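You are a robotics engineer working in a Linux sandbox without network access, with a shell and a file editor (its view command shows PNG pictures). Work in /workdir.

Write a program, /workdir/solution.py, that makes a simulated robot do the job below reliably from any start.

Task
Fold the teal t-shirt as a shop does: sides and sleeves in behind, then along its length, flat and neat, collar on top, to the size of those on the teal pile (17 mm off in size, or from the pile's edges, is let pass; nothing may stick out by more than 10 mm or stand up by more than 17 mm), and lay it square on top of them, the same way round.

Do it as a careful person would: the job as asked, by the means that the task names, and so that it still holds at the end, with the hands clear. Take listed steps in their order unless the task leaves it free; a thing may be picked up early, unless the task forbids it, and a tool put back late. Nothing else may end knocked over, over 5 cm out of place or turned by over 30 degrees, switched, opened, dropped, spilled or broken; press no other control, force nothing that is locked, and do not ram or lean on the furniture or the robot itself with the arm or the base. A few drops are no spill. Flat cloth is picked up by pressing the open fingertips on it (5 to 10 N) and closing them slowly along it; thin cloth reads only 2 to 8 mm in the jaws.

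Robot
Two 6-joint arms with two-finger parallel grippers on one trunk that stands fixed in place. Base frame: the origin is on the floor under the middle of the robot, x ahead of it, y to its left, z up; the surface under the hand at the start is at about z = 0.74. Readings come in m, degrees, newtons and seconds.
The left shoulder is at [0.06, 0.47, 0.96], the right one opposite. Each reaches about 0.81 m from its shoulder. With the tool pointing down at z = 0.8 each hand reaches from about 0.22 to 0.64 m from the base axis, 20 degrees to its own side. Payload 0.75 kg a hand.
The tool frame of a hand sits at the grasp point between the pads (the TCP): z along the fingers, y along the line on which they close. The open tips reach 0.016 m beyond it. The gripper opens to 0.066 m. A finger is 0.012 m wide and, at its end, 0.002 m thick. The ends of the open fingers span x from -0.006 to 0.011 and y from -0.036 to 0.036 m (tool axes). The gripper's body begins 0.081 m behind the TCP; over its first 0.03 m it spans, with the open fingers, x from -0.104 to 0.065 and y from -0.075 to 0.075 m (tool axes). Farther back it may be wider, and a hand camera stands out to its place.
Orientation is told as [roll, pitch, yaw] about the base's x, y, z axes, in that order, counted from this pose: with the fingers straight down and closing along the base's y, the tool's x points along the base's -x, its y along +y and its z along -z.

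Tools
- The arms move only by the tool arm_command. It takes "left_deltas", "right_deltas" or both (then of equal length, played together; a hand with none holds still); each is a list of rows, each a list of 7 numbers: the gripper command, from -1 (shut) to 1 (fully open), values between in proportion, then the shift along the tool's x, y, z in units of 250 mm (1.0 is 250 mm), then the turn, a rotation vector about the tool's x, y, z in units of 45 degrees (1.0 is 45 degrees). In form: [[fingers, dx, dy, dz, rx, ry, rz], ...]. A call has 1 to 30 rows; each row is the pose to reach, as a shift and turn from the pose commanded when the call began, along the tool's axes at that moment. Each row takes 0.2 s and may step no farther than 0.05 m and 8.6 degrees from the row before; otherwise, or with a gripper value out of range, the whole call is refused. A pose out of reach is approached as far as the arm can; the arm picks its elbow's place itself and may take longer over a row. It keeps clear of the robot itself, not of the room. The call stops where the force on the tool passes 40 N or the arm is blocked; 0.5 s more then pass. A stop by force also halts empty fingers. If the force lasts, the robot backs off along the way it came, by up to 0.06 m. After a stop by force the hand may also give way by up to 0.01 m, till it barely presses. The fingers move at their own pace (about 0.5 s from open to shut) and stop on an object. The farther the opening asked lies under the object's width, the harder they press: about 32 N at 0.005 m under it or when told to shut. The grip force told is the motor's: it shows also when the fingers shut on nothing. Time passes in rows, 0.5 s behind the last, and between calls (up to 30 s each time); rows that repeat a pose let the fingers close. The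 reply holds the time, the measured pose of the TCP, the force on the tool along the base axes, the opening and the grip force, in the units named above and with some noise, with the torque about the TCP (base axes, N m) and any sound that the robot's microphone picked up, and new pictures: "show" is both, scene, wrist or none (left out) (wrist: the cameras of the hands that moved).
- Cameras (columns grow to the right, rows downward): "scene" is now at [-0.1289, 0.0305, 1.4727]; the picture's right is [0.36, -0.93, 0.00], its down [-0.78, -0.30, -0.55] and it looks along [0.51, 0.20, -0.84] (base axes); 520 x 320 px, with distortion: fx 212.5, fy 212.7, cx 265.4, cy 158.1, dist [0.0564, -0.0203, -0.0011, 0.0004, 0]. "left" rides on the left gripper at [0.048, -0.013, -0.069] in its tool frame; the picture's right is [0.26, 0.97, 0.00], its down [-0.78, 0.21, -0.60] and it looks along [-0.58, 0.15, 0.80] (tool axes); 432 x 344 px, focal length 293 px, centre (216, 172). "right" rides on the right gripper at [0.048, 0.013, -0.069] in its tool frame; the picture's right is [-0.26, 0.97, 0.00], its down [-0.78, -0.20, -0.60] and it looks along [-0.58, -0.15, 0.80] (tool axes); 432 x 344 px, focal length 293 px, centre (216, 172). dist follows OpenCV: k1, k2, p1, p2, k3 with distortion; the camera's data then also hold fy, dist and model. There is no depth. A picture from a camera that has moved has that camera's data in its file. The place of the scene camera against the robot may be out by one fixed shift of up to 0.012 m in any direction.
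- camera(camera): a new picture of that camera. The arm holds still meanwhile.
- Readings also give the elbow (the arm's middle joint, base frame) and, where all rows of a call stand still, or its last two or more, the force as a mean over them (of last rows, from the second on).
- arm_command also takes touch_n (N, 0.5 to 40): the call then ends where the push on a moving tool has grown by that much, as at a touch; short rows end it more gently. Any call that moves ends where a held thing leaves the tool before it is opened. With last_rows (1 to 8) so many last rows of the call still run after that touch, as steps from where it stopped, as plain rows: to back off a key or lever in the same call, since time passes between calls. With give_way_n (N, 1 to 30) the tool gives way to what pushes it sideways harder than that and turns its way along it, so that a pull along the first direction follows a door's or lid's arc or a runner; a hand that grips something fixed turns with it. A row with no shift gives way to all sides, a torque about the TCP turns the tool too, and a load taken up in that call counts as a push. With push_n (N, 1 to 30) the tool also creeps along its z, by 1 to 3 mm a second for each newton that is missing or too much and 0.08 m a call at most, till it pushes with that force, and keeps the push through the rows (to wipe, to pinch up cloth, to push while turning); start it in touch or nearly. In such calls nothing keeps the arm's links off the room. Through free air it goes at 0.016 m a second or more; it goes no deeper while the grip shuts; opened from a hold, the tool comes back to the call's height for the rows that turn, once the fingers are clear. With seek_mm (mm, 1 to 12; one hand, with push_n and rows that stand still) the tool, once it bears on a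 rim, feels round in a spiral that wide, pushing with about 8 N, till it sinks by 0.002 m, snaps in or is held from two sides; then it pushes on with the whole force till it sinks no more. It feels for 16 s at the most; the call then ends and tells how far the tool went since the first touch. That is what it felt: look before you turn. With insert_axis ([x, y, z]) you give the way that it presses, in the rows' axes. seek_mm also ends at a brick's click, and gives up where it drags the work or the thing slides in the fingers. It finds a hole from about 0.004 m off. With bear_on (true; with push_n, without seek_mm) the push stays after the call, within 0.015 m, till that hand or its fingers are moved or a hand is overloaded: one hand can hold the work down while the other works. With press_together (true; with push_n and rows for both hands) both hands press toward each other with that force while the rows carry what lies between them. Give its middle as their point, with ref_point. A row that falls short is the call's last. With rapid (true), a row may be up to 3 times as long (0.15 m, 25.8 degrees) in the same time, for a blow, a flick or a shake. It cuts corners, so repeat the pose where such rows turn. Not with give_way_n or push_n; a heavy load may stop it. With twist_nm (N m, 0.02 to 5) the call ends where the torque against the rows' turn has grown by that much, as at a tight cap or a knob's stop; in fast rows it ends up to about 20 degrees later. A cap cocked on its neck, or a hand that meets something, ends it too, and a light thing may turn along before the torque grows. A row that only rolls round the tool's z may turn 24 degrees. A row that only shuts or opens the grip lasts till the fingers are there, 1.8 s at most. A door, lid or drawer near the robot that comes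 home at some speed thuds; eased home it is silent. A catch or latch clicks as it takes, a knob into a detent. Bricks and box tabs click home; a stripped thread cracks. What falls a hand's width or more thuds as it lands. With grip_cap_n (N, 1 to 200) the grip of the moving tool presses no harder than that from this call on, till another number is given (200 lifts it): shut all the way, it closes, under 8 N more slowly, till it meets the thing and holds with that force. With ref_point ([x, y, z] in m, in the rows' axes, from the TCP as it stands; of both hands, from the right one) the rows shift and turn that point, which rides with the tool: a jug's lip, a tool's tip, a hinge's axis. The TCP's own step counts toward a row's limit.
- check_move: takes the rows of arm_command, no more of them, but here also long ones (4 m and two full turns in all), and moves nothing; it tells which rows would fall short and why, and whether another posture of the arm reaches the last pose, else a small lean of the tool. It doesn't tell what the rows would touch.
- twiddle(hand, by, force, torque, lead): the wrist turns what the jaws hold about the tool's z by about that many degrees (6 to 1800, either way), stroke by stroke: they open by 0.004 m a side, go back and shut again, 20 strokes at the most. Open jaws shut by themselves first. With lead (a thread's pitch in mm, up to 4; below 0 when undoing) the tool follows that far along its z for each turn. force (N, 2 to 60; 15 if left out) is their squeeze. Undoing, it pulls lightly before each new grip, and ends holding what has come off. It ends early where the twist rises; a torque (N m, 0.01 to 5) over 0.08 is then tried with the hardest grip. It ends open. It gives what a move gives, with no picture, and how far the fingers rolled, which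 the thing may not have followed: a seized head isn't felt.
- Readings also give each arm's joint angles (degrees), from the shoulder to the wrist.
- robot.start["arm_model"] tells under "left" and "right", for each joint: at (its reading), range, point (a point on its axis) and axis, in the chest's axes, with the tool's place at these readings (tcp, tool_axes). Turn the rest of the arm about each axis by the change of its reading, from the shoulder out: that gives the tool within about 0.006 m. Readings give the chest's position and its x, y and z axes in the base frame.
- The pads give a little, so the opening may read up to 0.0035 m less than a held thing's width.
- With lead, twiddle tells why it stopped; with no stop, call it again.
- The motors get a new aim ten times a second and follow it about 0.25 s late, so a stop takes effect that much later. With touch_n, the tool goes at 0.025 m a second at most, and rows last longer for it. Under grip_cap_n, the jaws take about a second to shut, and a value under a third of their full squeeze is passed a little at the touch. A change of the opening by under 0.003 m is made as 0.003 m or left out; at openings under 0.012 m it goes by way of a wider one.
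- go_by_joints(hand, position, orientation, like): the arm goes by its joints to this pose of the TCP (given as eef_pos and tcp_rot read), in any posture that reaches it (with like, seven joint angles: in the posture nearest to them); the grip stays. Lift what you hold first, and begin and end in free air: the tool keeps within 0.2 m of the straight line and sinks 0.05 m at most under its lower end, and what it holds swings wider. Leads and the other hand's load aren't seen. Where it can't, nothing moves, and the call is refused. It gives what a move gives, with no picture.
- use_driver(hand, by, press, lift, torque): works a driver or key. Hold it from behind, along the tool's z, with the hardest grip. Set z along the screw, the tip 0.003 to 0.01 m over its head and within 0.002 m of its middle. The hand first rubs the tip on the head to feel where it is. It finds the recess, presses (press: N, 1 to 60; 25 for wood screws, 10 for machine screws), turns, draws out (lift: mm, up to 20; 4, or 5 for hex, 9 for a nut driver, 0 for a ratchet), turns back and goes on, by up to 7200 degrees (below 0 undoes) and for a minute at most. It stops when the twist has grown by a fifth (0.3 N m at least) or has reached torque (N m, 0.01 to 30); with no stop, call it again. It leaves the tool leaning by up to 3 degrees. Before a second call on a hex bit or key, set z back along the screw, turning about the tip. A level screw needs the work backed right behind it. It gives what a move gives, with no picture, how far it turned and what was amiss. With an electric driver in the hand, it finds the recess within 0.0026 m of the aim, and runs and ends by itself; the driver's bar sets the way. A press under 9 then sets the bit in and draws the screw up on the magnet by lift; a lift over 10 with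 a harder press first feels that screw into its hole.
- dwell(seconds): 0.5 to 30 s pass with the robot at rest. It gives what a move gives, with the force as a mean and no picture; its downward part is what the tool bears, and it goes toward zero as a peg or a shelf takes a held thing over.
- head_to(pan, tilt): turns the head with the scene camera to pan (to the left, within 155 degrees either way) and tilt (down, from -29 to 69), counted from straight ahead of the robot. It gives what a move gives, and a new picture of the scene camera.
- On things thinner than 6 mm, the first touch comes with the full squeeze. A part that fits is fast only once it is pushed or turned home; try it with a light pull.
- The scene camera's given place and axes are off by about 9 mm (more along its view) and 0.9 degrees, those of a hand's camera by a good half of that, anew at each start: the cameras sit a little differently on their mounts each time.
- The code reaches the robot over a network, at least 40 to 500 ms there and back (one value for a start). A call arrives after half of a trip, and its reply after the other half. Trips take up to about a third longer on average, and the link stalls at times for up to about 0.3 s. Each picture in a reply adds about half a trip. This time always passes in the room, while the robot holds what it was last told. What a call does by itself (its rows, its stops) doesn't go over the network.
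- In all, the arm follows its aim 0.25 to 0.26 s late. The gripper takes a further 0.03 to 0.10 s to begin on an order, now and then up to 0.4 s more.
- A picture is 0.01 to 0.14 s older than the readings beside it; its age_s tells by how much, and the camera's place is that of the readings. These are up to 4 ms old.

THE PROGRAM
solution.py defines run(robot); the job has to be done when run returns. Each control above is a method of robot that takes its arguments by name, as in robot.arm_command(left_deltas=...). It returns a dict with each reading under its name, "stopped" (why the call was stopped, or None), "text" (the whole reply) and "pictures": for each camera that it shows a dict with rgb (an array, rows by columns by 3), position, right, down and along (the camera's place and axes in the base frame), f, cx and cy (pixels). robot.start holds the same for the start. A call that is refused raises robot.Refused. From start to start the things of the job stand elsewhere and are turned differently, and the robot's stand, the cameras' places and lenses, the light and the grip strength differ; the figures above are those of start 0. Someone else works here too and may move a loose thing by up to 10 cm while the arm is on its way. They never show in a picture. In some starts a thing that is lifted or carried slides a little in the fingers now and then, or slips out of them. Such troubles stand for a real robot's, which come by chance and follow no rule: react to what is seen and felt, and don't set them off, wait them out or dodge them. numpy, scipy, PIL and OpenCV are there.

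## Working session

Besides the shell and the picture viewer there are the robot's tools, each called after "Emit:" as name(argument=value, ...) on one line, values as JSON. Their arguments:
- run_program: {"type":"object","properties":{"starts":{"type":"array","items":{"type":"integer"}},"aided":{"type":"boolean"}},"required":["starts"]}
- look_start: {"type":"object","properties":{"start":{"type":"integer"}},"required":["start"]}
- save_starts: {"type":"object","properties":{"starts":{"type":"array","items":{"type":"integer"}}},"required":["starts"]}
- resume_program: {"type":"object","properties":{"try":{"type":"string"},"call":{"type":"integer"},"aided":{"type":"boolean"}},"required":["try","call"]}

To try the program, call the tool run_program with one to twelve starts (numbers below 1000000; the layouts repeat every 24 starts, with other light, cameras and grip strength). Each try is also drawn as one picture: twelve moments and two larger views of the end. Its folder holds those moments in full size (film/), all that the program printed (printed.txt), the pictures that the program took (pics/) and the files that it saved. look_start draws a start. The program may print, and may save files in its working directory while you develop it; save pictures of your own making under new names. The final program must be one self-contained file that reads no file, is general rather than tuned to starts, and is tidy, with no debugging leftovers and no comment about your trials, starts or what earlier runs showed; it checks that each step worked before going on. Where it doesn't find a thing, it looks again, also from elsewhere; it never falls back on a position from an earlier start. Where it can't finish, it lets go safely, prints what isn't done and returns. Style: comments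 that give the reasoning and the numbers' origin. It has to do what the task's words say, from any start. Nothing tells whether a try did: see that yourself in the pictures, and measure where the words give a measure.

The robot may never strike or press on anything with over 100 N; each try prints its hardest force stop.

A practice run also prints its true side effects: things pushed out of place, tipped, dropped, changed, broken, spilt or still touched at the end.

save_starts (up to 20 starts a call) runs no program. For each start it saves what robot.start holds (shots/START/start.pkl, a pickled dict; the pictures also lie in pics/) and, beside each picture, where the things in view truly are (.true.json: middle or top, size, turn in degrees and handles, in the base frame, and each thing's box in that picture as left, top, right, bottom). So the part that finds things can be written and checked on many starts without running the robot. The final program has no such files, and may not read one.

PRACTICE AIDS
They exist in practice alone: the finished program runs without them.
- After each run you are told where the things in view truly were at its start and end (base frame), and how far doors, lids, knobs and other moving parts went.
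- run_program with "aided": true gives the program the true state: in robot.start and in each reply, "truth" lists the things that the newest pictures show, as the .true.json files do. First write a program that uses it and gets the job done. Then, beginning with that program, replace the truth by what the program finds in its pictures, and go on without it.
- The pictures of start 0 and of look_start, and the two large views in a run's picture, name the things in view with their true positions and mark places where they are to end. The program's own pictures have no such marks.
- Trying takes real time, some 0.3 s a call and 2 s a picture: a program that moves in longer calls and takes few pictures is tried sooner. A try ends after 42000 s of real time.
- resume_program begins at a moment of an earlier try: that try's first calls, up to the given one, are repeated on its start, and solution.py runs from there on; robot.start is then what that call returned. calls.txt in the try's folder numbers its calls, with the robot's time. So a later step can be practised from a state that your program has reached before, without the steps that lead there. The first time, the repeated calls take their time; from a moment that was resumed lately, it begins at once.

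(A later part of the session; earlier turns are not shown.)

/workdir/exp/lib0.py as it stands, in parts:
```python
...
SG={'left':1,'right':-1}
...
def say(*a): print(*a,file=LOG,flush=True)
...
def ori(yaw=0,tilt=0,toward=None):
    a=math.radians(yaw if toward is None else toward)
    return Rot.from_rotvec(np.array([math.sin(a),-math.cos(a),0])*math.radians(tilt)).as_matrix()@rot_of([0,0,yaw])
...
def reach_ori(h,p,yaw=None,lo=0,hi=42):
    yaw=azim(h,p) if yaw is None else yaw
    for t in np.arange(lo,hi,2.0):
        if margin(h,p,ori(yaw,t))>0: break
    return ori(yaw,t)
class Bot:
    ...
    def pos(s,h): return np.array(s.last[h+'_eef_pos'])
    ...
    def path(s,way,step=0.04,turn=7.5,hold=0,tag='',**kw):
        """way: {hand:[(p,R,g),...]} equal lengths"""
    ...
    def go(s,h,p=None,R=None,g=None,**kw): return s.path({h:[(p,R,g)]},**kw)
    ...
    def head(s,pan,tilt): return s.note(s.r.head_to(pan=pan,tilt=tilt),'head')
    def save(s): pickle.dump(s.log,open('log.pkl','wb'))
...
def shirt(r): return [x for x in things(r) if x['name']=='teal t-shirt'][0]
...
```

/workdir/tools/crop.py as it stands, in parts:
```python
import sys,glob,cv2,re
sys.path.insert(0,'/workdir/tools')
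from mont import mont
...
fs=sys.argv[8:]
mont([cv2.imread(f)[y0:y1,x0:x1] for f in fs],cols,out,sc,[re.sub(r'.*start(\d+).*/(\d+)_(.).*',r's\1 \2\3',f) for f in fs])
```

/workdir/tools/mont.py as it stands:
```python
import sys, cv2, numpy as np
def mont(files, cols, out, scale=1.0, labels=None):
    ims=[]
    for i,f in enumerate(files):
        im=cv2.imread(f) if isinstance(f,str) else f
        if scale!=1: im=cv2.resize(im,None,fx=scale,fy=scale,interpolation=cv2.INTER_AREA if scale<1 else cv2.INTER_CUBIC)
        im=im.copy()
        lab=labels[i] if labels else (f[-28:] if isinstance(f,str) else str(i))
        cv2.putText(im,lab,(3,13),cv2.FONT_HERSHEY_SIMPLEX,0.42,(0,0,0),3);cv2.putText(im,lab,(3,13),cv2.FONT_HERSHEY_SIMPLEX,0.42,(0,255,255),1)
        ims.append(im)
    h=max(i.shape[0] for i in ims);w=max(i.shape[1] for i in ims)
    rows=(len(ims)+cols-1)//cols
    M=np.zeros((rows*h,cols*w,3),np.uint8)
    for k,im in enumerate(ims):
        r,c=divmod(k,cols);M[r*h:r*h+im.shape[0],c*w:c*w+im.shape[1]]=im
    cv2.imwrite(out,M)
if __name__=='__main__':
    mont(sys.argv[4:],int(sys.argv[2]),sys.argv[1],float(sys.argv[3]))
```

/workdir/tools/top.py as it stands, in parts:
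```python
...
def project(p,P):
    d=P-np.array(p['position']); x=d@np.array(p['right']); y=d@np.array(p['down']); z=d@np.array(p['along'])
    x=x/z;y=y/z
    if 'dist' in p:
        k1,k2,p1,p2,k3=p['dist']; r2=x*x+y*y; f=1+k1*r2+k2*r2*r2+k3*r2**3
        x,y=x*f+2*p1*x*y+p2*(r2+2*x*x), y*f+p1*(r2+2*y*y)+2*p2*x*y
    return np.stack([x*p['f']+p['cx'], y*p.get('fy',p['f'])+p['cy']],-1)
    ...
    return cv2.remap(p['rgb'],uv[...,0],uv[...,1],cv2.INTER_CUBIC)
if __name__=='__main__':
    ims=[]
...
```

View /workdir/v/m.png

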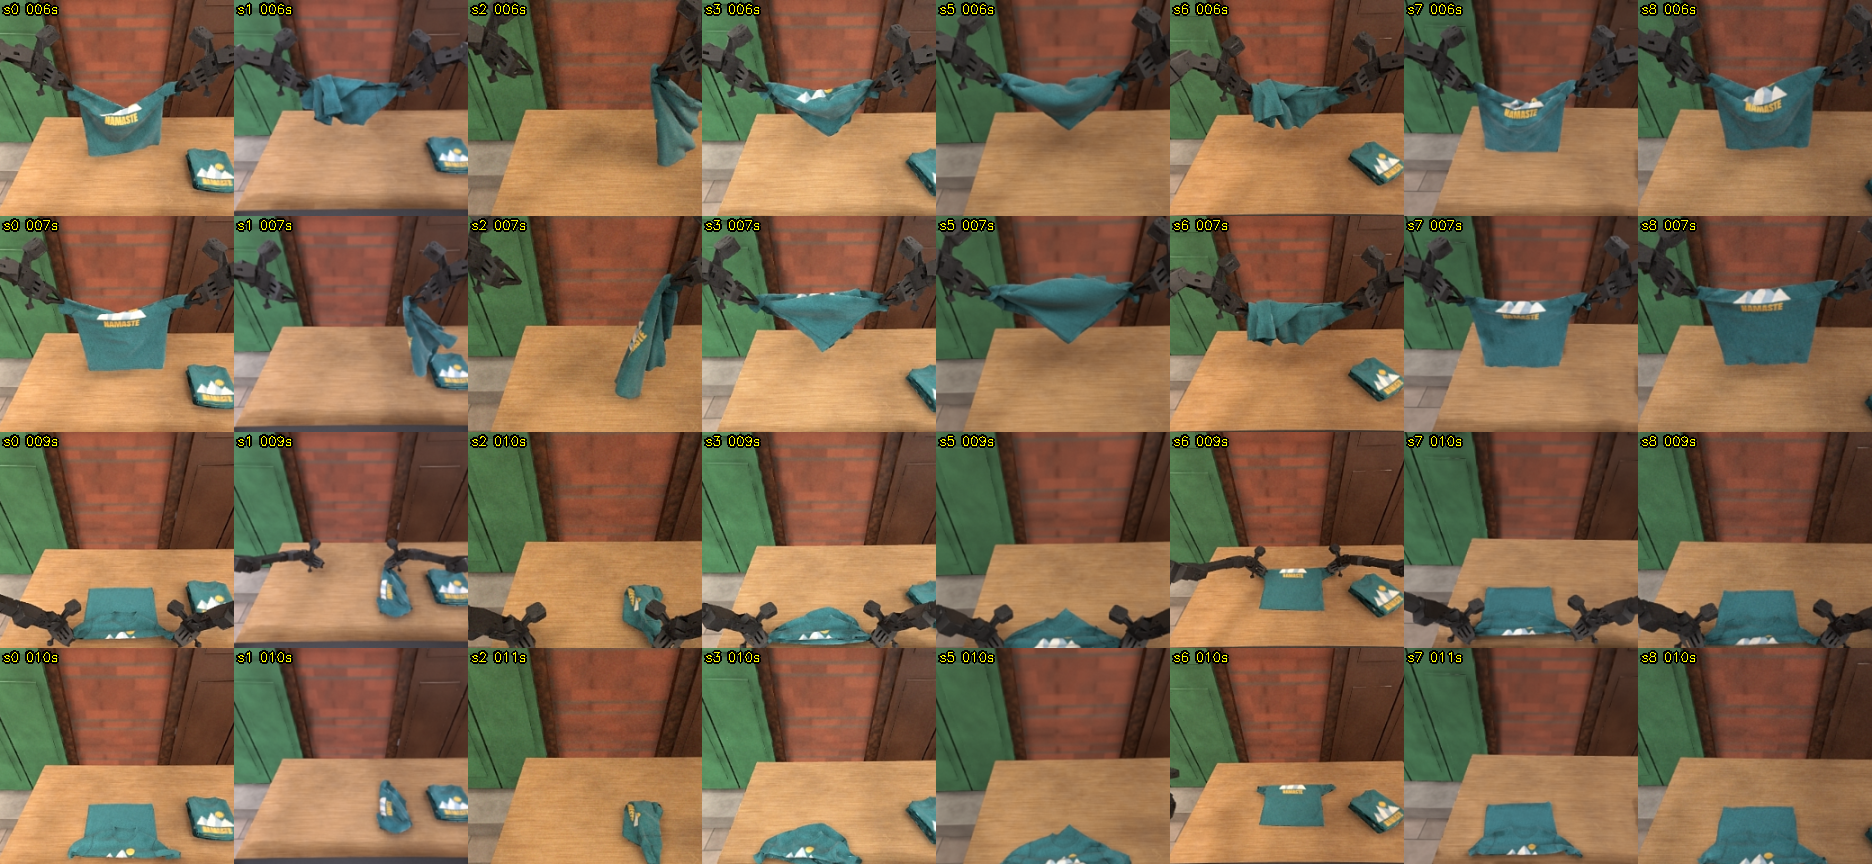

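```bash
cd /workdir; cat > tools/vw.py <<'E'
import sys,json,cv2,numpy as np,re
sys.path.insert(0,'/workdir/tools')
from mont import mont
from top import project
def load(f):
    p=json.load(open(f[:-4]+'.json')); p['rgb']=cv2.imread(f); return p
def topv(p,z=0.745,x0=0.15,x1=0.8,y0=-0.33,y1=0.33,res=0.0015,grid=True):
    xs=np.arange(x1,x0,-res); ys=np.arange(y1,y0,-res)
    X,Y=np.meshgrid(xs,ys,indexing='ij')
    uv=project(p,np.stack([X,Y,np.full_like(X,z)],-1)).astype(np.float32)
    t=cv2.remap(p['rgb'],uv[...,0],uv[...,1],cv2.INTER_CUBIC)
    if grid:
        for x in np.arange(0.1,1,0.1):
            for y in np.arange(-0.8,0.5,0.1):
                cv2.drawMarker(t,(int((y1-y)/res),int((x1-x)/res)),(255,255,255) if abs(y)>0.01 else (0,0,255),cv2.MARKER_CROSS,5)
    return t
def lab(f): return re.sub(r'.*start(\d+).*/(\d+)_(.).*',r's\1 \2\3',f)
if __name__=='__main__':
    # vw.py out cols res files  (env BOX=x0,x1,y0,y1 Z=)
    import os
    box=list(map(float,os.environ.get('BOX','0.15,0.8,-0.33,0.33').split(',')))
    fs=sys.argv[4:]
    mont([topv(load(f),float(os.environ.get('Z',0.745)),*box,res=float(sys.argv[3])) for f in fs],int(sys.argv[2]),sys.argv[1],1.0,[lab(f) for f in fs])
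E
python3 tools/vw.py v/m.png 4 0.0015 runs/005_start{0,6,8}/pics/010_scene.png runs/005_start7/pics/011_scene.png  runs/005_start{0,6,8}/pics/011_left.png runs/005_start7/pics/012_left.png; grep -A2 '^\[4\]' runs/005_start*/log.txt | cut -c1-200; head -30 runs/005_start0/calls.txt
```

```text
runs/005_start0/log.txt:[4]  both t=15.8 real=152 stop=None []
runs/005_start0/log.txt-     left [0.4026, 0.1481, 0.7615] [-0.2, -14.9, -43.2] err [  6.  -8. -14.] F [-2.2, 2.3, 7.4] gap 0.007 7.5
runs/005_start0/log.txt-     right [0.4081, 0.0004, 0.7597] [0.1, -15.0, 53.5] err [  6.  10. -15.] F [-2.1, -2.7, 8.5] gap 0.0034 31.9
--
runs/005_start1/log.txt:[4]  both t=19.7 real=218 stop=None []
runs/005_start1/log.txt-     left [0.3546, 0.0806, 0.7577] [0.3, -14.9, -53.1] err [ 11.  -9. -17.] F [-0.9, 2.7, 7.4] gap 0.0086 10.6
runs/005_start1/log.txt-     right [0.4169, -0.0543, 0.7597] [0.3, -15.2, 49.3] err [  9.   9. -15.] F [-2.4, -1.6, 8.4] gap 0.003 33.5
--
runs/005_start2/log.txt:[4]  both t=14.9 real=170 stop=None []
runs/005_start2/log.txt-     left [0.328, 0.0194, 0.7612] [-0.2, -15.1, -59.1] err [  6. -10. -14.] F [-1.9, 2.4, 8.0] gap 0.0067 5.6
runs/005_start2/log.txt-     right [0.4159, -0.1052, 0.7605] [-0.4, -14.8, 46.2] err [  8.   7. -15.] F [-2.6, -2.0, 7.8] gap 0.0037 33.9
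--
runs/005_start3/log.txt:[4]  both t=15.0 real=141 stop=None []
runs/005_start3/log.txt-     left [0.4176, -0.0283, 0.7591] [-0.1, -15.5, -54.3] err [ 10. -10. -16.] F [-1.1, 1.6, 8.0] gap 0.0073 2.4
runs/005_start3/log.txt-     right [0.4441, -0.1718, 0.7607] [0.5, -14.9, 37.4] err [  6.   9. -14.] F [-1.8, -0.2, 8.5] gap 0.0038 25.4
--
runs/005_start5/log.txt:[4]  both t=19.1 real=201 stop=None []
runs/005_start5/log.txt-     left [0.3478, -0.0125, 0.7608] [0.1, -15.3, -59.0] err [  4. -11. -14.] F [-1.0, 1.9, 7.2] gap 0.0049 19.2
runs/005_start5/log.txt-     right [0.4183, -0.1467, 0.763] [-0.3, -14.9, 42.3] err [  6.   6. -12.] F [-1.8, -1.8, 7.7] gap 0.0061 2.7
--
runs/005_start6/log.txt:[4]  both t=14.8 real=153 stop=None ['right hand out of reach, approached as far as the arm can: row 9 (row 9: joint 2 at its end (1 is at the shoulder); short by 0.0 m and 0.0
runs/005_start6/log.txt-     left [0.4028, 0.1964, 0.7628] [0.1, -14.9, -38.5] err [  7.  -6. -12.] F [-1.2, 0.7, 9.2] gap 0.0088 29.5
runs/005_start6/log.txt-     right [0.4876, 0.0695, 0.7553] [-0.1, -28.5, 51.6] err [ 11.  11. -20.] F [-1.2, -2.9, 3.0] gap 0.0028 32.5
--
runs/005_start7/log.txt:[4]  both t=13.5 real=119 stop=None []
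runs/005_start7/log.txt-     left [0.446, 0.0043, 0.7613] [-0.2, -15.0, -50.3] err [  6.  -9. -14.] F [-2.8, 2.3, 7.8] gap 0.0074 4.3
runs/005_start7/log.txt-     right [0.4498, -0.1479, 0.7592] [-0.5, -14.7, 39.9] err [  9.   5. -16.] F [-2.8, -2.5, 9.2] gap 0.0036 23.8
--
runs/005_start8/log.txt:[4]  both t=13.9 real=129 stop=None []
runs/005_start8/log.txt-     left [0.3643, 0.0389, 0.7633] [0.0, -15.1, -54.8] err [  5.  -9. -12.] F [-1.7, 2.5, 8.0] gap 0.0075 3.4
runs/005_start8/log.txt-     right [0.3611, -0.1095, 0.7571] [-0.2, -14.7, 50.0] err [  7.   9. -18.] F [-2.5, -3.7, 8.5] gap 0.0033 20.9
1 1.5 s head_to
2 4.1 s arm_command
3 6.2 s arm_command
4 15.8 s arm_command
5 20.0 s arm_command
6 21.6 s arm_command
7 23.2 s arm_command
8 28.3 s arm_command
9 31.7 s arm_command
10 34.9 s arm_command
```

View /workdir/v/m.png

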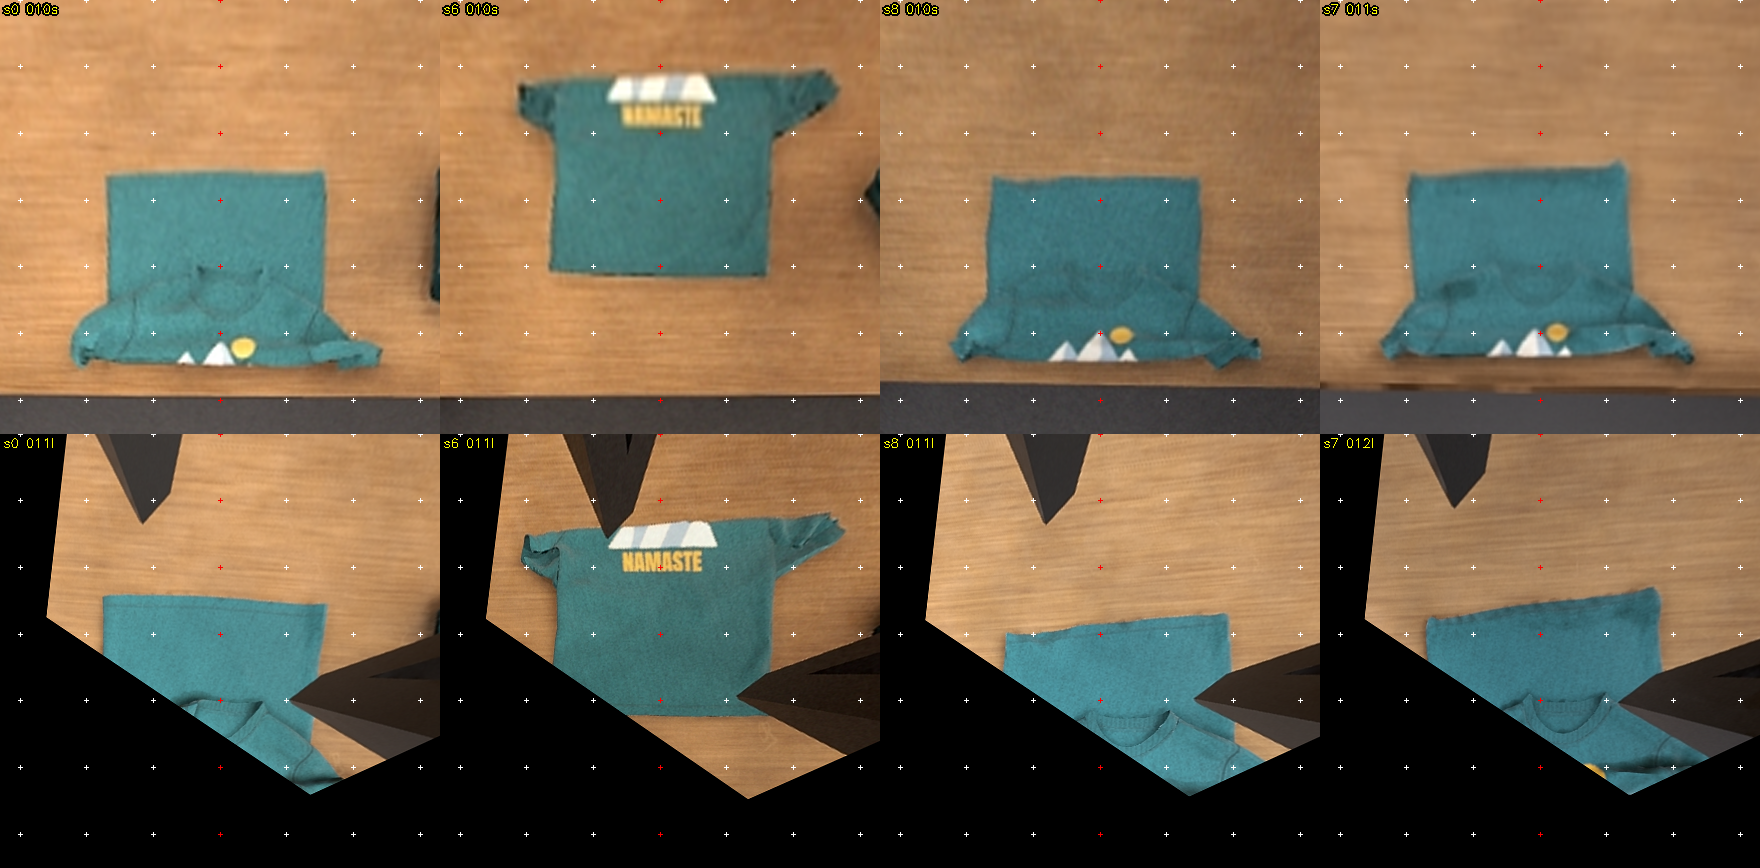

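```bash
cd /workdir; ls runs/005_start0/pics | grep png | tr '\n' ' '; python3 tools/mont.py v/m.png 6 0.7 $(for s in 0 1 2 5; do ls runs/005_start$s/pics/00{3,4,6}_left.png  runs/005_start$s/pics/00{3,4,6}_right.png; done)
```

```text
000_left.png 000_right.png 000_scene.png 001_scene.png 002_left.png 002_right.png 002_scene.png 003_left.png 003_right.png 004_left.png 004_right.png 006_left.png 006_right.png 006_scene.png 007_left.png 007_right.png 007_scene.png 008_left.png 008_right.png 008_scene.png 009_scene.png 010_scene.png 011_left.png 
```

View /workdir/v/m.png

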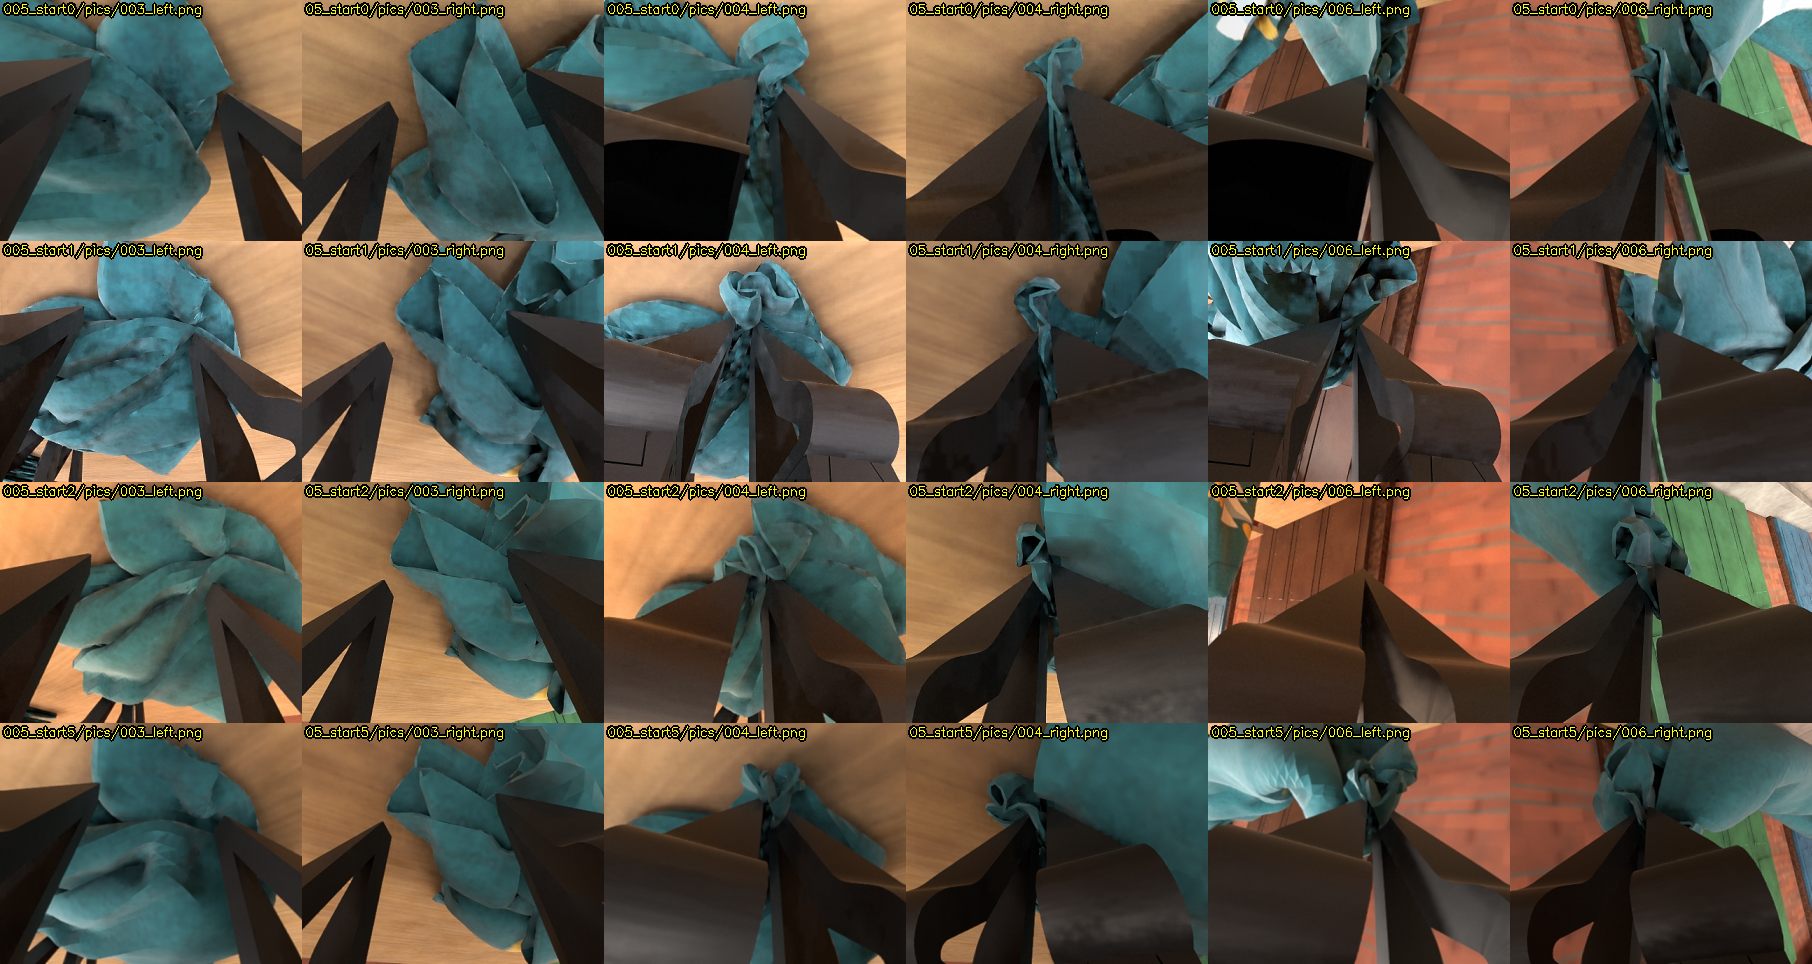

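```bash
cd /workdir; cat > exp/e4.py <<'E'
def run(robot):
    b=Bot(robot)
    b.path({'left':[([0.3,0.5,1.0],ori(0))],'right':[([0.3,-0.5,1.05],ori(0))]},step=0.04,hold=1)
    b.head(0,50)
    c=np.array(shirt(robot.start)['centre'])
    for h,pts in (('left',[(0.27,0.24),(0.50,0.26),(0.65,0.16)]),('right',[(0.26,-0.22),(0.65,-0.16)])):
        for x,y in pts:
            if math.hypot(x-c[0],y-c[1])<0.19: continue
            p=np.array([x,y,0.757]); R=reach_ori(h,p-[0,0,0.012],lo=10)
            b.path({h:[(p+[0,0,0.14],R,0.0),(p+[0,0,0.04],R,0.0)]},hold=1,show='both',tag='hover')
            for dz in (0.0,-0.006,-0.012,-0.018):
                b.go(h,p+[0,0,dz],hold=2,tag=f'dz{dz}',show='both' if dz==-0.012 else 'none')
            b.go(h,p+[0,0,-0.012])
            b.path({h:[(None,None,-1)]},tag='close1')
            b.path({h:[(None,None,0)]},tag='open1')
            b.path({h:[(p+[0,0,-0.012-0.0005*(i%2)],None,g) for i,g in enumerate((-0.25,-0.5,-0.75,-1,-1))]},tag='close5')
            b.path({h:[(None,None,0)]},tag='open1')
            b.path({h:[(None,None,-1)]},tag='closecap',grip_cap_n=100,show='both')
            b.path({h:[(None,None,0)]},tag='open1',grip_cap_n=200)
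            b.go(h,p+[0,0,0.14],tag='up')
        b.go(h,[0.3,0.5*SG[h],1.05],ori(0))
    b.save()
E
cat exp/lib0.py exp/e4.py > solution.py
```

```text
(no output)
```

Emit:
run_program(starts=[0,1,2,9], aided=true)

```text
start 0: the program ran to its end; ended at 123 s after 69 calls; force stops 4, the hardest at 52 N; side effects: none; picture: runs/006_start0/film.png
truly, at the start (base frame, m): teal t-shirt middle [0.423, 0.073, 0.768], its own corners (two of the hem, then the upper outer ends) [[0.37, 0.112, 0.742], [0.367, 0.02, 0.742], [0.386, -0.016, 0.741], [0.41, 0.166, 0.741]], the middle of its top edge [0.51, 0.02, 0.742], 21% lying open; folded teal t-shirt middle [0.45, -0.392, 0.792], turned -94.0 degrees
truly, at the end (base frame, m): teal t-shirt middle [0.423, 0.073, 0.768], its own corners (two of the hem, then the upper outer ends) [[0.37, 0.112, 0.742], [0.367, 0.02, 0.742], [0.386, -0.016, 0.741], [0.41, 0.166, 0.741]], the middle of its top edge [0.51, 0.02, 0.742], 21% lying open; folded teal t-shirt middle [0.45, -0.392, 0.792], turned -94.0 degrees; folded teal t-shirt middle [0.453, -0.401, 0.771], turned -93.0 degrees; folded teal t-shirt middle [0.458, -0.397, 0.75], turned -95.0 degrees

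start 1: the program ran to its end; ended at 122 s after 69 calls; force stops 6, the hardest at 59 N; side effects: none; picture: runs/006_start1/film.png
truly, at the start (base frame, m): teal t-shirt middle [0.398, 0.022, 0.768], its own corners (two of the hem, then the upper outer ends) [[0.335, 0.039, 0.742], [0.365, -0.048, 0.742], [0.395, -0.075, 0.741], [0.353, 0.104, 0.741]], the middle of its top edge [0.498, 0.003, 0.742], 21% lying open
truly, at the end (base frame, m): teal t-shirt middle [0.398, 0.022, 0.768], its own corners (two of the hem, then the upper outer ends) [[0.335, 0.039, 0.742], [0.365, -0.048, 0.742], [0.395, -0.075, 0.741], [0.353, 0.104, 0.741]], the middle of its top edge [0.498, 0.003, 0.742], 21% lying open; folded teal t-shirt middle [0.501, -0.489, 0.792], turned -91.0 degrees; folded teal t-shirt middle [0.506, -0.496, 0.771], turned -90.0 degrees; folded teal t-shirt middle [0.51, -0.492, 0.75], turned -93.0 degrees

start 2: the program ran to its end; ended at 100 s after 69 calls; force stops 7, the hardest at 66 N; side effects: none; picture: runs/006_start2/film.png
truly, at the start (base frame, m): teal t-shirt middle [0.386, -0.03, 0.768], its own corners (two of the hem, then the upper outer ends) [[0.321, -0.022, 0.742], [0.363, -0.104, 0.742], [0.397, -0.125, 0.741], [0.329, 0.045, 0.741]], the middle of its top edge [0.487, -0.034, 0.742], 20% lying open; folded teal t-shirt middle [0.357, -0.592, 0.792], turned -117.0 degrees; folded teal t-shirt middle [0.356, -0.596, 0.771], turned -116.0 degrees; folded teal t-shirt middle [0.363, -0.593, 0.75], turned -119.0 degrees
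truly, at the end (base frame, m): teal t-shirt middle [0.386, -0.03, 0.768], its own corners (two of the hem, then the upper outer ends) [[0.321, -0.022, 0.742], [0.363, -0.104, 0.742], [0.397, -0.125, 0.741], [0.329, 0.045, 0.741]], the middle of its top edge [0.487, -0.034, 0.742], 20% lying open; folded teal t-shirt middle [0.357, -0.592, 0.792], turned -117.0 degrees; folded teal t-shirt middle [0.356, -0.596, 0.771], turned -116.0 degrees; folded teal t-shirt middle [0.363, -0.593, 0.75], turned -119.0 degrees

start 9: the program ran to its end; ended at 103 s after 69 calls; force stops 8, the hardest at 63 N; side effects: none; picture: runs/006_start9/film.png
truly, at the start (base frame, m): teal t-shirt middle [0.358, -0.017, 0.768], its own corners (two of the hem, then the upper outer ends) [[0.307, 0.025, 0.742], [0.298, -0.067, 0.742], [0.315, -0.104, 0.741], [0.351, 0.076, 0.741]], the middle of its top edge [0.441, -0.076, 0.742], 21% lying open
truly, at the end (base frame, m): teal t-shirt middle [0.358, -0.017, 0.768], its own corners (two of the hem, then the upper outer ends) [[0.307, 0.025, 0.742], [0.298, -0.067, 0.742], [0.315, -0.104, 0.741], [0.351, 0.076, 0.741]], the middle of its top edge [0.441, -0.076, 0.742], 21% lying open; folded teal t-shirt middle [0.545, -0.595, 0.792], turned -119.0 degrees; folded teal t-shirt middle [0.542, -0.598, 0.771], turned -118.0 degrees; folded teal t-shirt middle [0.55, -0.596, 0.75], turned -120.0 degrees
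```

```bash
cd /workdir; grep -v shirt runs/006_start1/log.txt | paste - - | sed 's/  */ /g; s/real=[0-9]*//; s/stop=None \[\]//' | head -5;  python3 - <<'E'
import pickle,numpy as np
for s in (1,9):
    L=pickle.load(open(f'runs/006_start{s}/log.pkl','rb')); t=0
    for tag,r,cmd in L[1:]:
        h=tag.split()[-1]
        if h in('left','right') and (s==1 or 'dz' in tag or 'hover' in tag):
            print(s,tag.split()[0][:8].ljust(8),h[0],'dt %.1f'%(r['time_s']-t),np.round(cmd[h][0],3),'z',r[h+'_eef_pos'][2],np.round(1000*(r[h+'_eef_pos']-cmd[h][0])),r[h+'_tcp_rot'][1],'F',r[h+'_contact_force'][2],r[h+'_finger_gap'],'STOP' if r['stopped'] else '')
        t=r['time_s']
E
```

```text
[1] both t=2.9  	 left [0.3, 0.4992, 0.9996] [-0.6, 0.3, 0.1] err [ 0. -1. -0.] F [0.7, 0.3, 0.3] gap 0.0659 0.0
 right [0.2996, -0.4983, 1.0476] [1.1, 0.0, -0.1] err [-0. 2. -2.] F [0.8, 0.1, -0.1] gap 0.0659 0.1	[2] head t=4.4  
[3] hover left t=7.9  	 left [0.2776, 0.2384, 0.8042] [0.4, -10.9, -47.4] err [ 8. -2. 7.] F [1.1, 0.2, 1.0] gap 0.033 0.0
[4] dz0.0 left t=10.0  	 left [0.2769, 0.2373, 0.7631] [0.4, -10.8, -47.4] err [ 7. -3. 6.] F [0.7, 0.2, 1.0] gap 0.033 0.1
[5] dz-0.006 left t=11.5  	 left [0.2766, 0.2377, 0.7565] [0.4, -10.7, -47.4] err [ 7. -2. 5.] F [0.5, 0.4, 1.4] gap 0.033 0.0
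1 hover    l dt 3.5 [0.27  0.24  0.797] z 0.8042 [ 8. -2.  7.] -10.9 F 1.0 0.033 
1 dz0.0    l dt 2.1 [0.27  0.24  0.757] z 0.7631 [ 7. -3.  6.] -10.8 F 1.0 0.033 
1 dz-0.006 l dt 1.5 [0.27  0.24  0.751] z 0.7565 [ 7. -2.  5.] -10.7 F 1.4 0.033 
1 dz-0.012 l dt 1.5 [0.27  0.24  0.745] z 0.755 [ 6. -2. 10.] -10.8 F 26.0 0.033 
1 dz-0.018 l dt 1.6 [0.27  0.24  0.739] z 0.7549 [ 6. -2. 16.] -11.0 F 5.9 0.0326 STOP
1 left     l dt 1.1 [0.27  0.24  0.745] z 0.7549 [ 7. -2. 10.] -11.8 F 31.8 0.033 
1 close1   l dt 1.3 [0.27  0.24  0.745] z 0.755 [17.  9. 10.] -12.2 F 28.7 0.0 
1 open1    l dt 1.3 [0.27  0.24  0.745] z 0.7548 [ 5. -3. 10.] -12.3 F 24.0 0.0333 
1 close5   l dt 2.0 [0.27  0.24  0.745] z 0.7548 [14.  5. 10.] -12.4 F 1.8 0.0021 STOP
1 open1    l dt 1.3 [0.284 0.245 0.755] z 0.7551 [-2. -1.  0.] -12.3 F 1.6 0.0328 
1 closecap l dt 1.3 [0.284 0.245 0.755] z 0.7551 [-0. -1.  0.] -12.5 F 1.5 0.0 
1 open1    l dt 1.6 [0.284 0.245 0.755] z 0.7552 [-1. -1.  0.] -12.6 F -0.4 0.033 
1 up       l dt 1.7 [0.27  0.24  0.897] z 0.8892 [-4.  5. -8.] -11.6 F -1.2 0.033 
1 hover    l dt 2.9 [0.5   0.26  0.797] z 0.7994 [-0. -3.  2.] -10.1 F 2.4 0.033 
1 dz0.0    l dt 2.1 [0.5   0.26  0.757] z 0.7601 [ 0. -3.  3.] -10.1 F 0.4 0.033 
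1 dz-0.006 l dt 1.5 [0.5   0.26  0.751] z 0.7556 [ 0. -3.  5.] -10.1 F 8.3 0.0331 
1 dz-0.012 l dt 1.4 [0.5   0.26  0.745] z 0.7555 [ 0. -3. 10.] -10.2 F 17.9 0.0331 
1 dz-0.018 l dt 1.9 [0.5   0.26  0.739] z 0.7554 [ 1. -3. 16.] -10.3 F 27.8 0.033 
1 left     l dt 1.1 [0.5   0.26  0.745] z 0.7554 [ 0. -3. 10.] -10.3 F 20.8 0.033 
1 close1   l dt 1.2 [0.5   0.26  0.745] z 0.7555 [ 7. 11. 10.] -10.4 F 16.2 0.0 
1 open1    l dt 1.3 [0.5   0.26  0.745] z 0.7556 [ 1. -4. 11.] -10.6 F 17.6 0.033 
1 close5   l dt 2.1 [0.5   0.26  0.745] z 0.7554 [ 8.  9. 10.] -10.6 F 16.4 0.0 
1 open1    l dt 1.3 [0.5   0.26  0.745] z 0.7556 [ 1. -6. 11.] -10.7 F 16.4 0.033 
1 closecap l dt 1.4 [0.5   0.26  0.745] z 0.7555 [ 8. 10. 10.] -10.6 F 16.1 0.0 
1 open1    l dt 1.6 [0.5   0.26  0.745] z 0.7555 [ 2. -5. 10.] -10.7 F 16.8 0.033 
1 up       l dt 1.7 [0.5   0.26  0.897] z 0.8825 [ -8.  -1. -15.] -8.4 F -1.7 0.033 
1 hover    l dt 2.7 [0.65  0.16  0.797] z 0.7982 [-1.  2.  1.] -25.9 F 0.4 0.033 
1 dz0.0    l dt 2.0 [0.65  0.16  0.757] z 0.7543 [-3.  3. -3.] -25.2 F 3.0 0.033 
1 dz-0.006 l dt 1.5 [0.65  0.16  0.751] z 0.7544 [-0.  1.  3.] -25.8 F 5.5 0.033 
1 dz-0.012 l dt 1.4 [0.65  0.16  0.745] z 0.7543 [1. 1. 9.] -26.2 F 11.5 0.033 
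1 dz-0.018 l dt 1.9 [0.65  0.16  0.739] z 0.754 [ 4. -1. 15.] -26.8 F 17.1 0.033 
1 left     l dt 1.1 [0.65  0.16  0.745] z 0.754 [ 4. -1.  9.] -26.8 F 11.8 0.033 
1 close1   l dt 1.2 [0.65  0.16  0.745] z 0.7537 [10. 11.  9.] -26.8 F 6.5 0.0 
1 open1    l dt 1.3 [0.65  0.16  0.745] z 0.754 [ 3. -3.  9.] -26.9 F 9.4 0.033 
1 close5   l dt 2.1 [0.65  0.16  0.745] z 0.754 [8. 7. 9.] -26.8 F 7.7 0.0 
1 open1    l dt 1.3 [0.65  0.16  0.745] z 0.7542 [ 1. -8.  9.] -27.0 F 11.7 0.033 
1 closecap l dt 1.3 [0.65  0.16  0.745] z 0.7538 [9. 6. 9.] -27.0 F 8.6 0.0 
1 open1    l dt 1.6 [0.65  0.16  0.745] z 0.7539 [ 1. -8.  9.] -27.1 F 9.2 0.033 
1 up       l dt 1.7 [0.65  0.16  0.897] z 0.8726 [ -7.  -3. -24.] -23.7 F -1.0 0.033 
1 left     l dt 3.5 [0.3  0.5  1.05] z 1.0471 [ 1. -1. -3.] -0.1 F -0.3 0.033 
1 hover    r dt 3.4 [ 0.26  -0.22   0.797] z 0.8015 [4. 4. 4.] -10.9 F 1.7 0.033 
1 dz0.0    r dt 2.1 [ 0.26  -0.22   0.757] z 0.7622 [5. 5. 5.] -10.7 F 1.2 0.033 
1 dz-0.006 r dt 1.4 [ 0.26  -0.22   0.751] z 0.7577 [5. 4. 7.] -10.6 F 15.3 0.033 
1 dz-0.012 r dt 1.4 [ 0.26  -0.22   0.745] z 0.7578 [ 5.  4. 13.] -10.6 F 1.1 0.0333 STOP
1 dz-0.018 r dt 1.7 [ 0.26  -0.22   0.739] z 0.7579 [ 5.  4. 19.] -10.9 F 1.7 0.0333 STOP
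1 right    r dt 1.4 [ 0.26  -0.22   0.745] z 0.758 [ 5.  4. 13.] -11.8 F 2.1 0.0333 STOP
1 close1   r dt 1.2 [ 0.265 -0.216  0.758] z 0.7583 [-0.  1.  0.] -11.9 F 1.1 0.0 
1 open1    r dt 1.3 [ 0.265 -0.216  0.758] z 0.7578 [-1.  0. -0.] -11.7 F 0.8 0.033 
1 close5   r dt 1.4 [ 0.26  -0.22   0.745] z 0.7582 [ 3.  5. 13.] -12.7 F 1.7 0.025 STOP
1 open1    r dt 1.2 [ 0.263 -0.215  0.758] z 0.7581 [ 1. -1. -0.] -12.7 F 0.6 0.033 
1 closecap r dt 1.3 [ 0.263 -0.215  0.758] z 0.7581 [ 1. -1. -0.] -12.6 F -0.1 0.0 
1 open1    r dt 1.7 [ 0.263 -0.215  0.758] z 0.7584 [1. 0. 0.] -12.8 F 0.1 0.033 
1 up       r dt 1.7 [ 0.26  -0.22   0.897] z 0.8911 [-1. -4. -6.] -11.9 F -1.6 0.033 
1 hover    r dt 3.6 [ 0.65  -0.16   0.797] z 0.7972 [ 1. -4.  0.] -25.5 F 0.6 0.033 
1 dz0.0    r dt 2.1 [ 0.65  -0.16   0.757] z 0.7595 [ 0. -4.  2.] -25.4 F 6.2 0.033 
1 dz-0.006 r dt 1.5 [ 0.65  -0.16   0.751] z 0.7594 [ 3. -3.  8.] -26.1 F 10.2 0.033 
1 dz-0.012 r dt 1.5 [ 0.65  -0.16   0.745] z 0.7592 [ 4. -2. 14.] -26.4 F 15.7 0.033 
1 dz-0.018 r dt 1.8 [ 0.65  -0.16   0.739] z 0.7591 [ 7. -1. 20.] -26.9 F 20.8 0.033 
1 right    r dt 1.1 [ 0.65  -0.16   0.745] z 0.7593 [ 7. -1. 14.] -27.0 F 14.6 0.033 
1 close1   r dt 1.3 [ 0.65  -0.16   0.745] z 0.7594 [ 7. -1. 14.] -27.4 F 14.5 0.0 
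1 open1    r dt 2.6 [ 0.65  -0.16   0.745] z 0.76 [ 8.  0. 15.] -27.7 F -0.8 0.033 
1 close5   r dt 2.1 [ 0.65  -0.16   0.745] z 0.7594 [ 8. -2. 14.] -27.5 F 12.9 0.0 
1 open1    r dt 2.8 [ 0.65  -0.16   0.745] z 0.7615 [ 9. -2. 16.] -27.5 F 0.4 0.033 
1 closecap r dt 1.2 [ 0.65  -0.16   0.745] z 0.7621 [10. -1. 17.] -28.0 F -0.2 0.0 
1 open1    r dt 1.7 [ 0.65  -0.16   0.745] z 0.7598 [ 9. -2. 15.] -27.8 F 0.6 0.033 
1 up       r dt 1.7 [ 0.65  -0.16   0.897] z 0.8711 [ -4.  -6. -26.] -23.5 F -1.0 0.033 
1 right    r dt 3.5 [ 0.3  -0.5   1.05] z 1.0451 [ 1.  2. -5.] 0.2 F 0.0 0.033 
9 hover    l dt 3.1 [0.27  0.24  0.797] z 0.8007 [ 2. -5.  4.] -10.9 F 1.1 0.033 
9 dz0.0    l dt 1.5 [0.27  0.24  0.757] z 0.7624 [ 2. -4.  5.] -10.8 F 1.0 0.033 
9 dz-0.006 l dt 1.3 [0.27  0.24  0.751] z 0.7591 [ 2. -4.  8.] -10.8 F 17.3 0.0328 
9 dz-0.012 l dt 1.2 [0.27  0.24  0.745] z 0.7592 [ 2. -4. 14.] -10.8 F 6.5 0.033 STOP
9 dz-0.018 l dt 1.1 [0.27  0.24  0.739] z 0.7592 [ 2. -4. 20.] -10.8 F 5.0 0.0333 STOP
9 hover    l dt 2.7 [0.5   0.26  0.797] z 0.7991 [-1.  0.  2.] -10.1 F -0.1 0.033 
9 dz0.0    l dt 1.5 [0.5   0.26  0.757] z 0.7595 [-1.  0.  2.] -10.1 F 0.4 0.033 
9 dz-0.006 l dt 1.3 [0.5   0.26  0.751] z 0.7591 [-1.  0.  8.] -10.2 F 11.2 0.0328 
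9 dz-0.012 l dt 1.2 [0.5   0.26  0.745] z 0.7586 [-0. -0. 14.] -10.2 F 24.0 0.0328 
9 dz-0.018 l dt 1.4 [0.5   0.26  0.739] z 0.7584 [-0. -0. 19.] -10.2 F 30.9 0.0328 
9 hover    l dt 2.4 [0.65  0.16  0.797] z 0.7989 [1. 5. 2.] -25.7 F 0.8 0.033 
9 dz0.0    l dt 1.6 [0.65  0.16  0.757] z 0.7618 [0. 4. 5.] -25.7 F 7.1 0.0328 
9 dz-0.006 l dt 1.2 [0.65  0.16  0.751] z 0.7616 [ 1.  4. 11.] -26.0 F 12.1 0.0328 
9 dz-0.012 l dt 1.2 [0.65  0.16  0.745] z 0.7614 [ 1.  4. 16.] -26.1 F 17.8 0.0328 
9 dz-0.018 l dt 1.4 [0.65  0.16  0.739] z 0.7613 [ 5.  1. 22.] -26.7 F 20.7 0.0328 
9 hover    r dt 3.2 [ 0.26  -0.22   0.797] z 0.799 [3. 1. 2.] -10.8 F 0.9 0.0333 
9 dz0.0    r dt 1.6 [ 0.26  -0.22   0.757] z 0.7593 [3. 3. 2.] -10.7 F 0.1 0.0333 
9 dz-0.006 r dt 1.2 [ 0.26  -0.22   0.751] z 0.7584 [3. 3. 7.] -10.8 F 27.9 0.0328 
9 dz-0.012 r dt 1.1 [ 0.26  -0.22   0.745] z 0.7584 [ 3.  2. 13.] -10.8 F 3.1 0.0333 STOP
9 dz-0.018 r dt 1.1 [ 0.26  -0.22   0.739] z 0.7585 [ 3.  2. 19.] -11.0 F 4.7 0.0333 STOP
9 hover    r dt 3.4 [ 0.65  -0.16   0.797] z 0.7947 [-0.  2. -2.] -25.7 F 0.4 0.033 
9 dz0.0    r dt 1.6 [ 0.65  -0.16   0.757] z 0.7588 [-0.  2.  2.] -25.4 F 9.2 0.033 
9 dz-0.006 r dt 1.2 [ 0.65  -0.16   0.751] z 0.7587 [1. 3. 8.] -25.9 F 12.1 0.0328 
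9 dz-0.012 r dt 1.3 [ 0.65  -0.16   0.745] z 0.7587 [ 2.  3. 14.] -26.2 F 18.3 0.0328 
9 dz-0.018 r dt 1.3 [ 0.65  -0.16   0.739] z 0.7583 [ 3.  4. 19.] -26.5 F 23.0 0.0328 
```

```bash
cd /workdir; cat >> exp/lib0.py <<'E'
def variant():
    import os
    for k in range(100):
        try:
            os.close(os.open(f'/tmp/variant_{BATCH}_{k}',os.O_CREAT|os.O_EXCL)); return k
        except FileExistsError: pass
HANDS=('left','right')
def G(w): return w/0.033-1
def both(x,w,z,t=30,yaw=50,g=None,y0=0): return {h:([x,y0+SG[h]*w,z],ori(-SG[h]*yaw,t),g) for h in HANDS}
def seq(*ws): return {h:[w[h] for w in ws] for h in ws[0]}
def pinch(b,P,width=0.04,slow=True,yaw=None,push=5,lo=10,above=0.07,z0=0.766,via=None):
    R={}; T={}
    for h in P:
        p=np.r_[P[h][:2],0.757]
        R[h]=reach_ori(h,p-[0,0,0.008],yaw=None if yaw is None else yaw[h],lo=lo,hi=46)
        # tip on the target
        T[h]=np.r_[P[h][:2]-R[h][:2,2]*(0.016+(z0-0.757)/-R[h][2,2]),z0]
    way={h:([via[h]] if via else [])+[(T[h]+[0,0,above],R[h],G(width)),(T[h],R[h],G(width))] for h in P}
    b.path(way,step=0.048,turn=8.4,show='wrist',tag='down')
    n=4 if slow else 1
    gs=np.linspace(G(width),-1,n+1)[1:]
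    b.path({h:[(None,None,None)]*4+[(T[h]+[0.0006*((i+1)%2),0,0],None,g) for i,g in enumerate(list(gs)+[-1,-1])] for h in P},push_n=push,show='wrist',tag='pinch')
    return R
def park(b,hs=HANDS,show='scene',pre=0):
    b.path({h:[(b.cmd[h][0]+[0,0,0.002],None,G(0.035)),(b.cmd[h][0]+[0,0,0.004],None,None),(b.cmd[h][0]-0.04*b.cmd[h][1][:,2]+[0,0,0.03],None,None),([0.33,0.36*SG[h],0.93],ori(-SG[h]*35,10),None)] for h in hs},step=0.048,turn=8.4,show=show,tag='park')
def stage1(b,robot,x_end,slow=True,shake=1):
    sh=shirt(robot.start); c=np.array(sh['centre']); oc=np.array(sh['corners'])
    P={'left':oc[0],'right':oc[1]}
    for h in P:
        d=(c-P[h])[:2]; P[h]=P[h][:2]+d/np.linalg.norm(d)*0.018
    pinch(b,P,0.055,slow,lo=14,above=0.09,z0=0.772)
    b.path(seq({h:(b.pos(h)+[0,0.01*SG[h],0.09],None) for h in P},both(0.45,0.19,1.17,50),both(0.45,0.225,1.17,50)),step=0.048,turn=8.4,show='scene',tag='lift')
    w=0.215
    if shake==1:
        b.path(seq(*[both(0.45,w-0.02*(z<1.17),z,50) for z in (1.25,1.11,1.25,1.11,1.17)],both(0.45,0.225,1.17,50)),step=0.149,turn=25,rapid=True,show='scene',tag='shake')
    if shake==2:
        b.path(seq(*[both(x,w,1.17,50) for x in (0.38,0.52,0.52,0.38,0.38,0.52,0.45)],both(0.45,0.225,1.17,50)),step=0.149,turn=25,rapid=True,show='scene',tag='shake')
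    w=0.222
    b.path(seq(both(0.68,w,1.08,55,35),both(x_end+0.08,w,0.81,20),both(x_end,w,0.772,15)),step=0.048,turn=8.4,tag='lay')
    park(b)
E
cat > exp/e5.py <<'E'
BATCH='e5'
def run(robot):
    b=Bot(robot); k=variant(); say('variant',k)
    slow=k%2==0; A=(k//2)%2==0; shake=1+(k//4)%2
    say('slow',slow,'A',A,'shake',shake)
    b.head(0,45)
    stage1(b,robot,0.31 if A else 0.37,slow,shake)
    sh=shirt(b.last); oc=np.array(sh['own_corners'])[:,:2]; neck=np.array(sh['neck'])[:2]
    if abs(np.linalg.norm(oc[0]-oc[1])-0.32)>0.03: b.save(); return
    u=oc[0]-oc[1]; u/=np.linalg.norm(u); a=np.array([u[1],-u[0]])
    if A:
        pinch(b,{'left':oc[0]-0.018*u-0.018*a,'right':oc[1]+0.018*u-0.018*a},0.04,slow)
        w=0.148
        b.path(seq({h:(b.pos(h)+[-0.02,0,0.06],None) for h in HANDS},both(0.35,w,1.1,40),both(0.23,w,1.23,50,55)),step=0.048,turn=8.4,show='scene',tag='lift2')
        b.path(seq(both(0.23,w,1.17,45,55),both(0.60,w,0.82,35,35),both(0.665,w,0.772,35,30)),step=0.04,turn=8.4,tag='lay2')
    else:
        lat=0.165 if k<8 else 0.13
        d=0.065 if k<8 else 0.04
        pinch(b,{'left':neck+lat*u-d*a,'right':neck-lat*u-d*a},0.04,slow)
        w=lat
        b.path(seq({h:(b.pos(h)+[-0.01,0,0.05],None) for h in HANDS},both(0.40,w,0.87,15),both(0.32,w,0.82,10),both(0.25,w,0.772,10)),step=0.04,turn=8.4,tag='lay2')
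    park(b)
    b.path({'left':[([0.36,0.18,1.0],ori(-50,10))],'right':[([0.36,-0.18,1.0],ori(50,10))]},show='wrist')
    b.save()
E
cat exp/lib0.py exp/e5.py > solution.py
```

```text
(no output)
```

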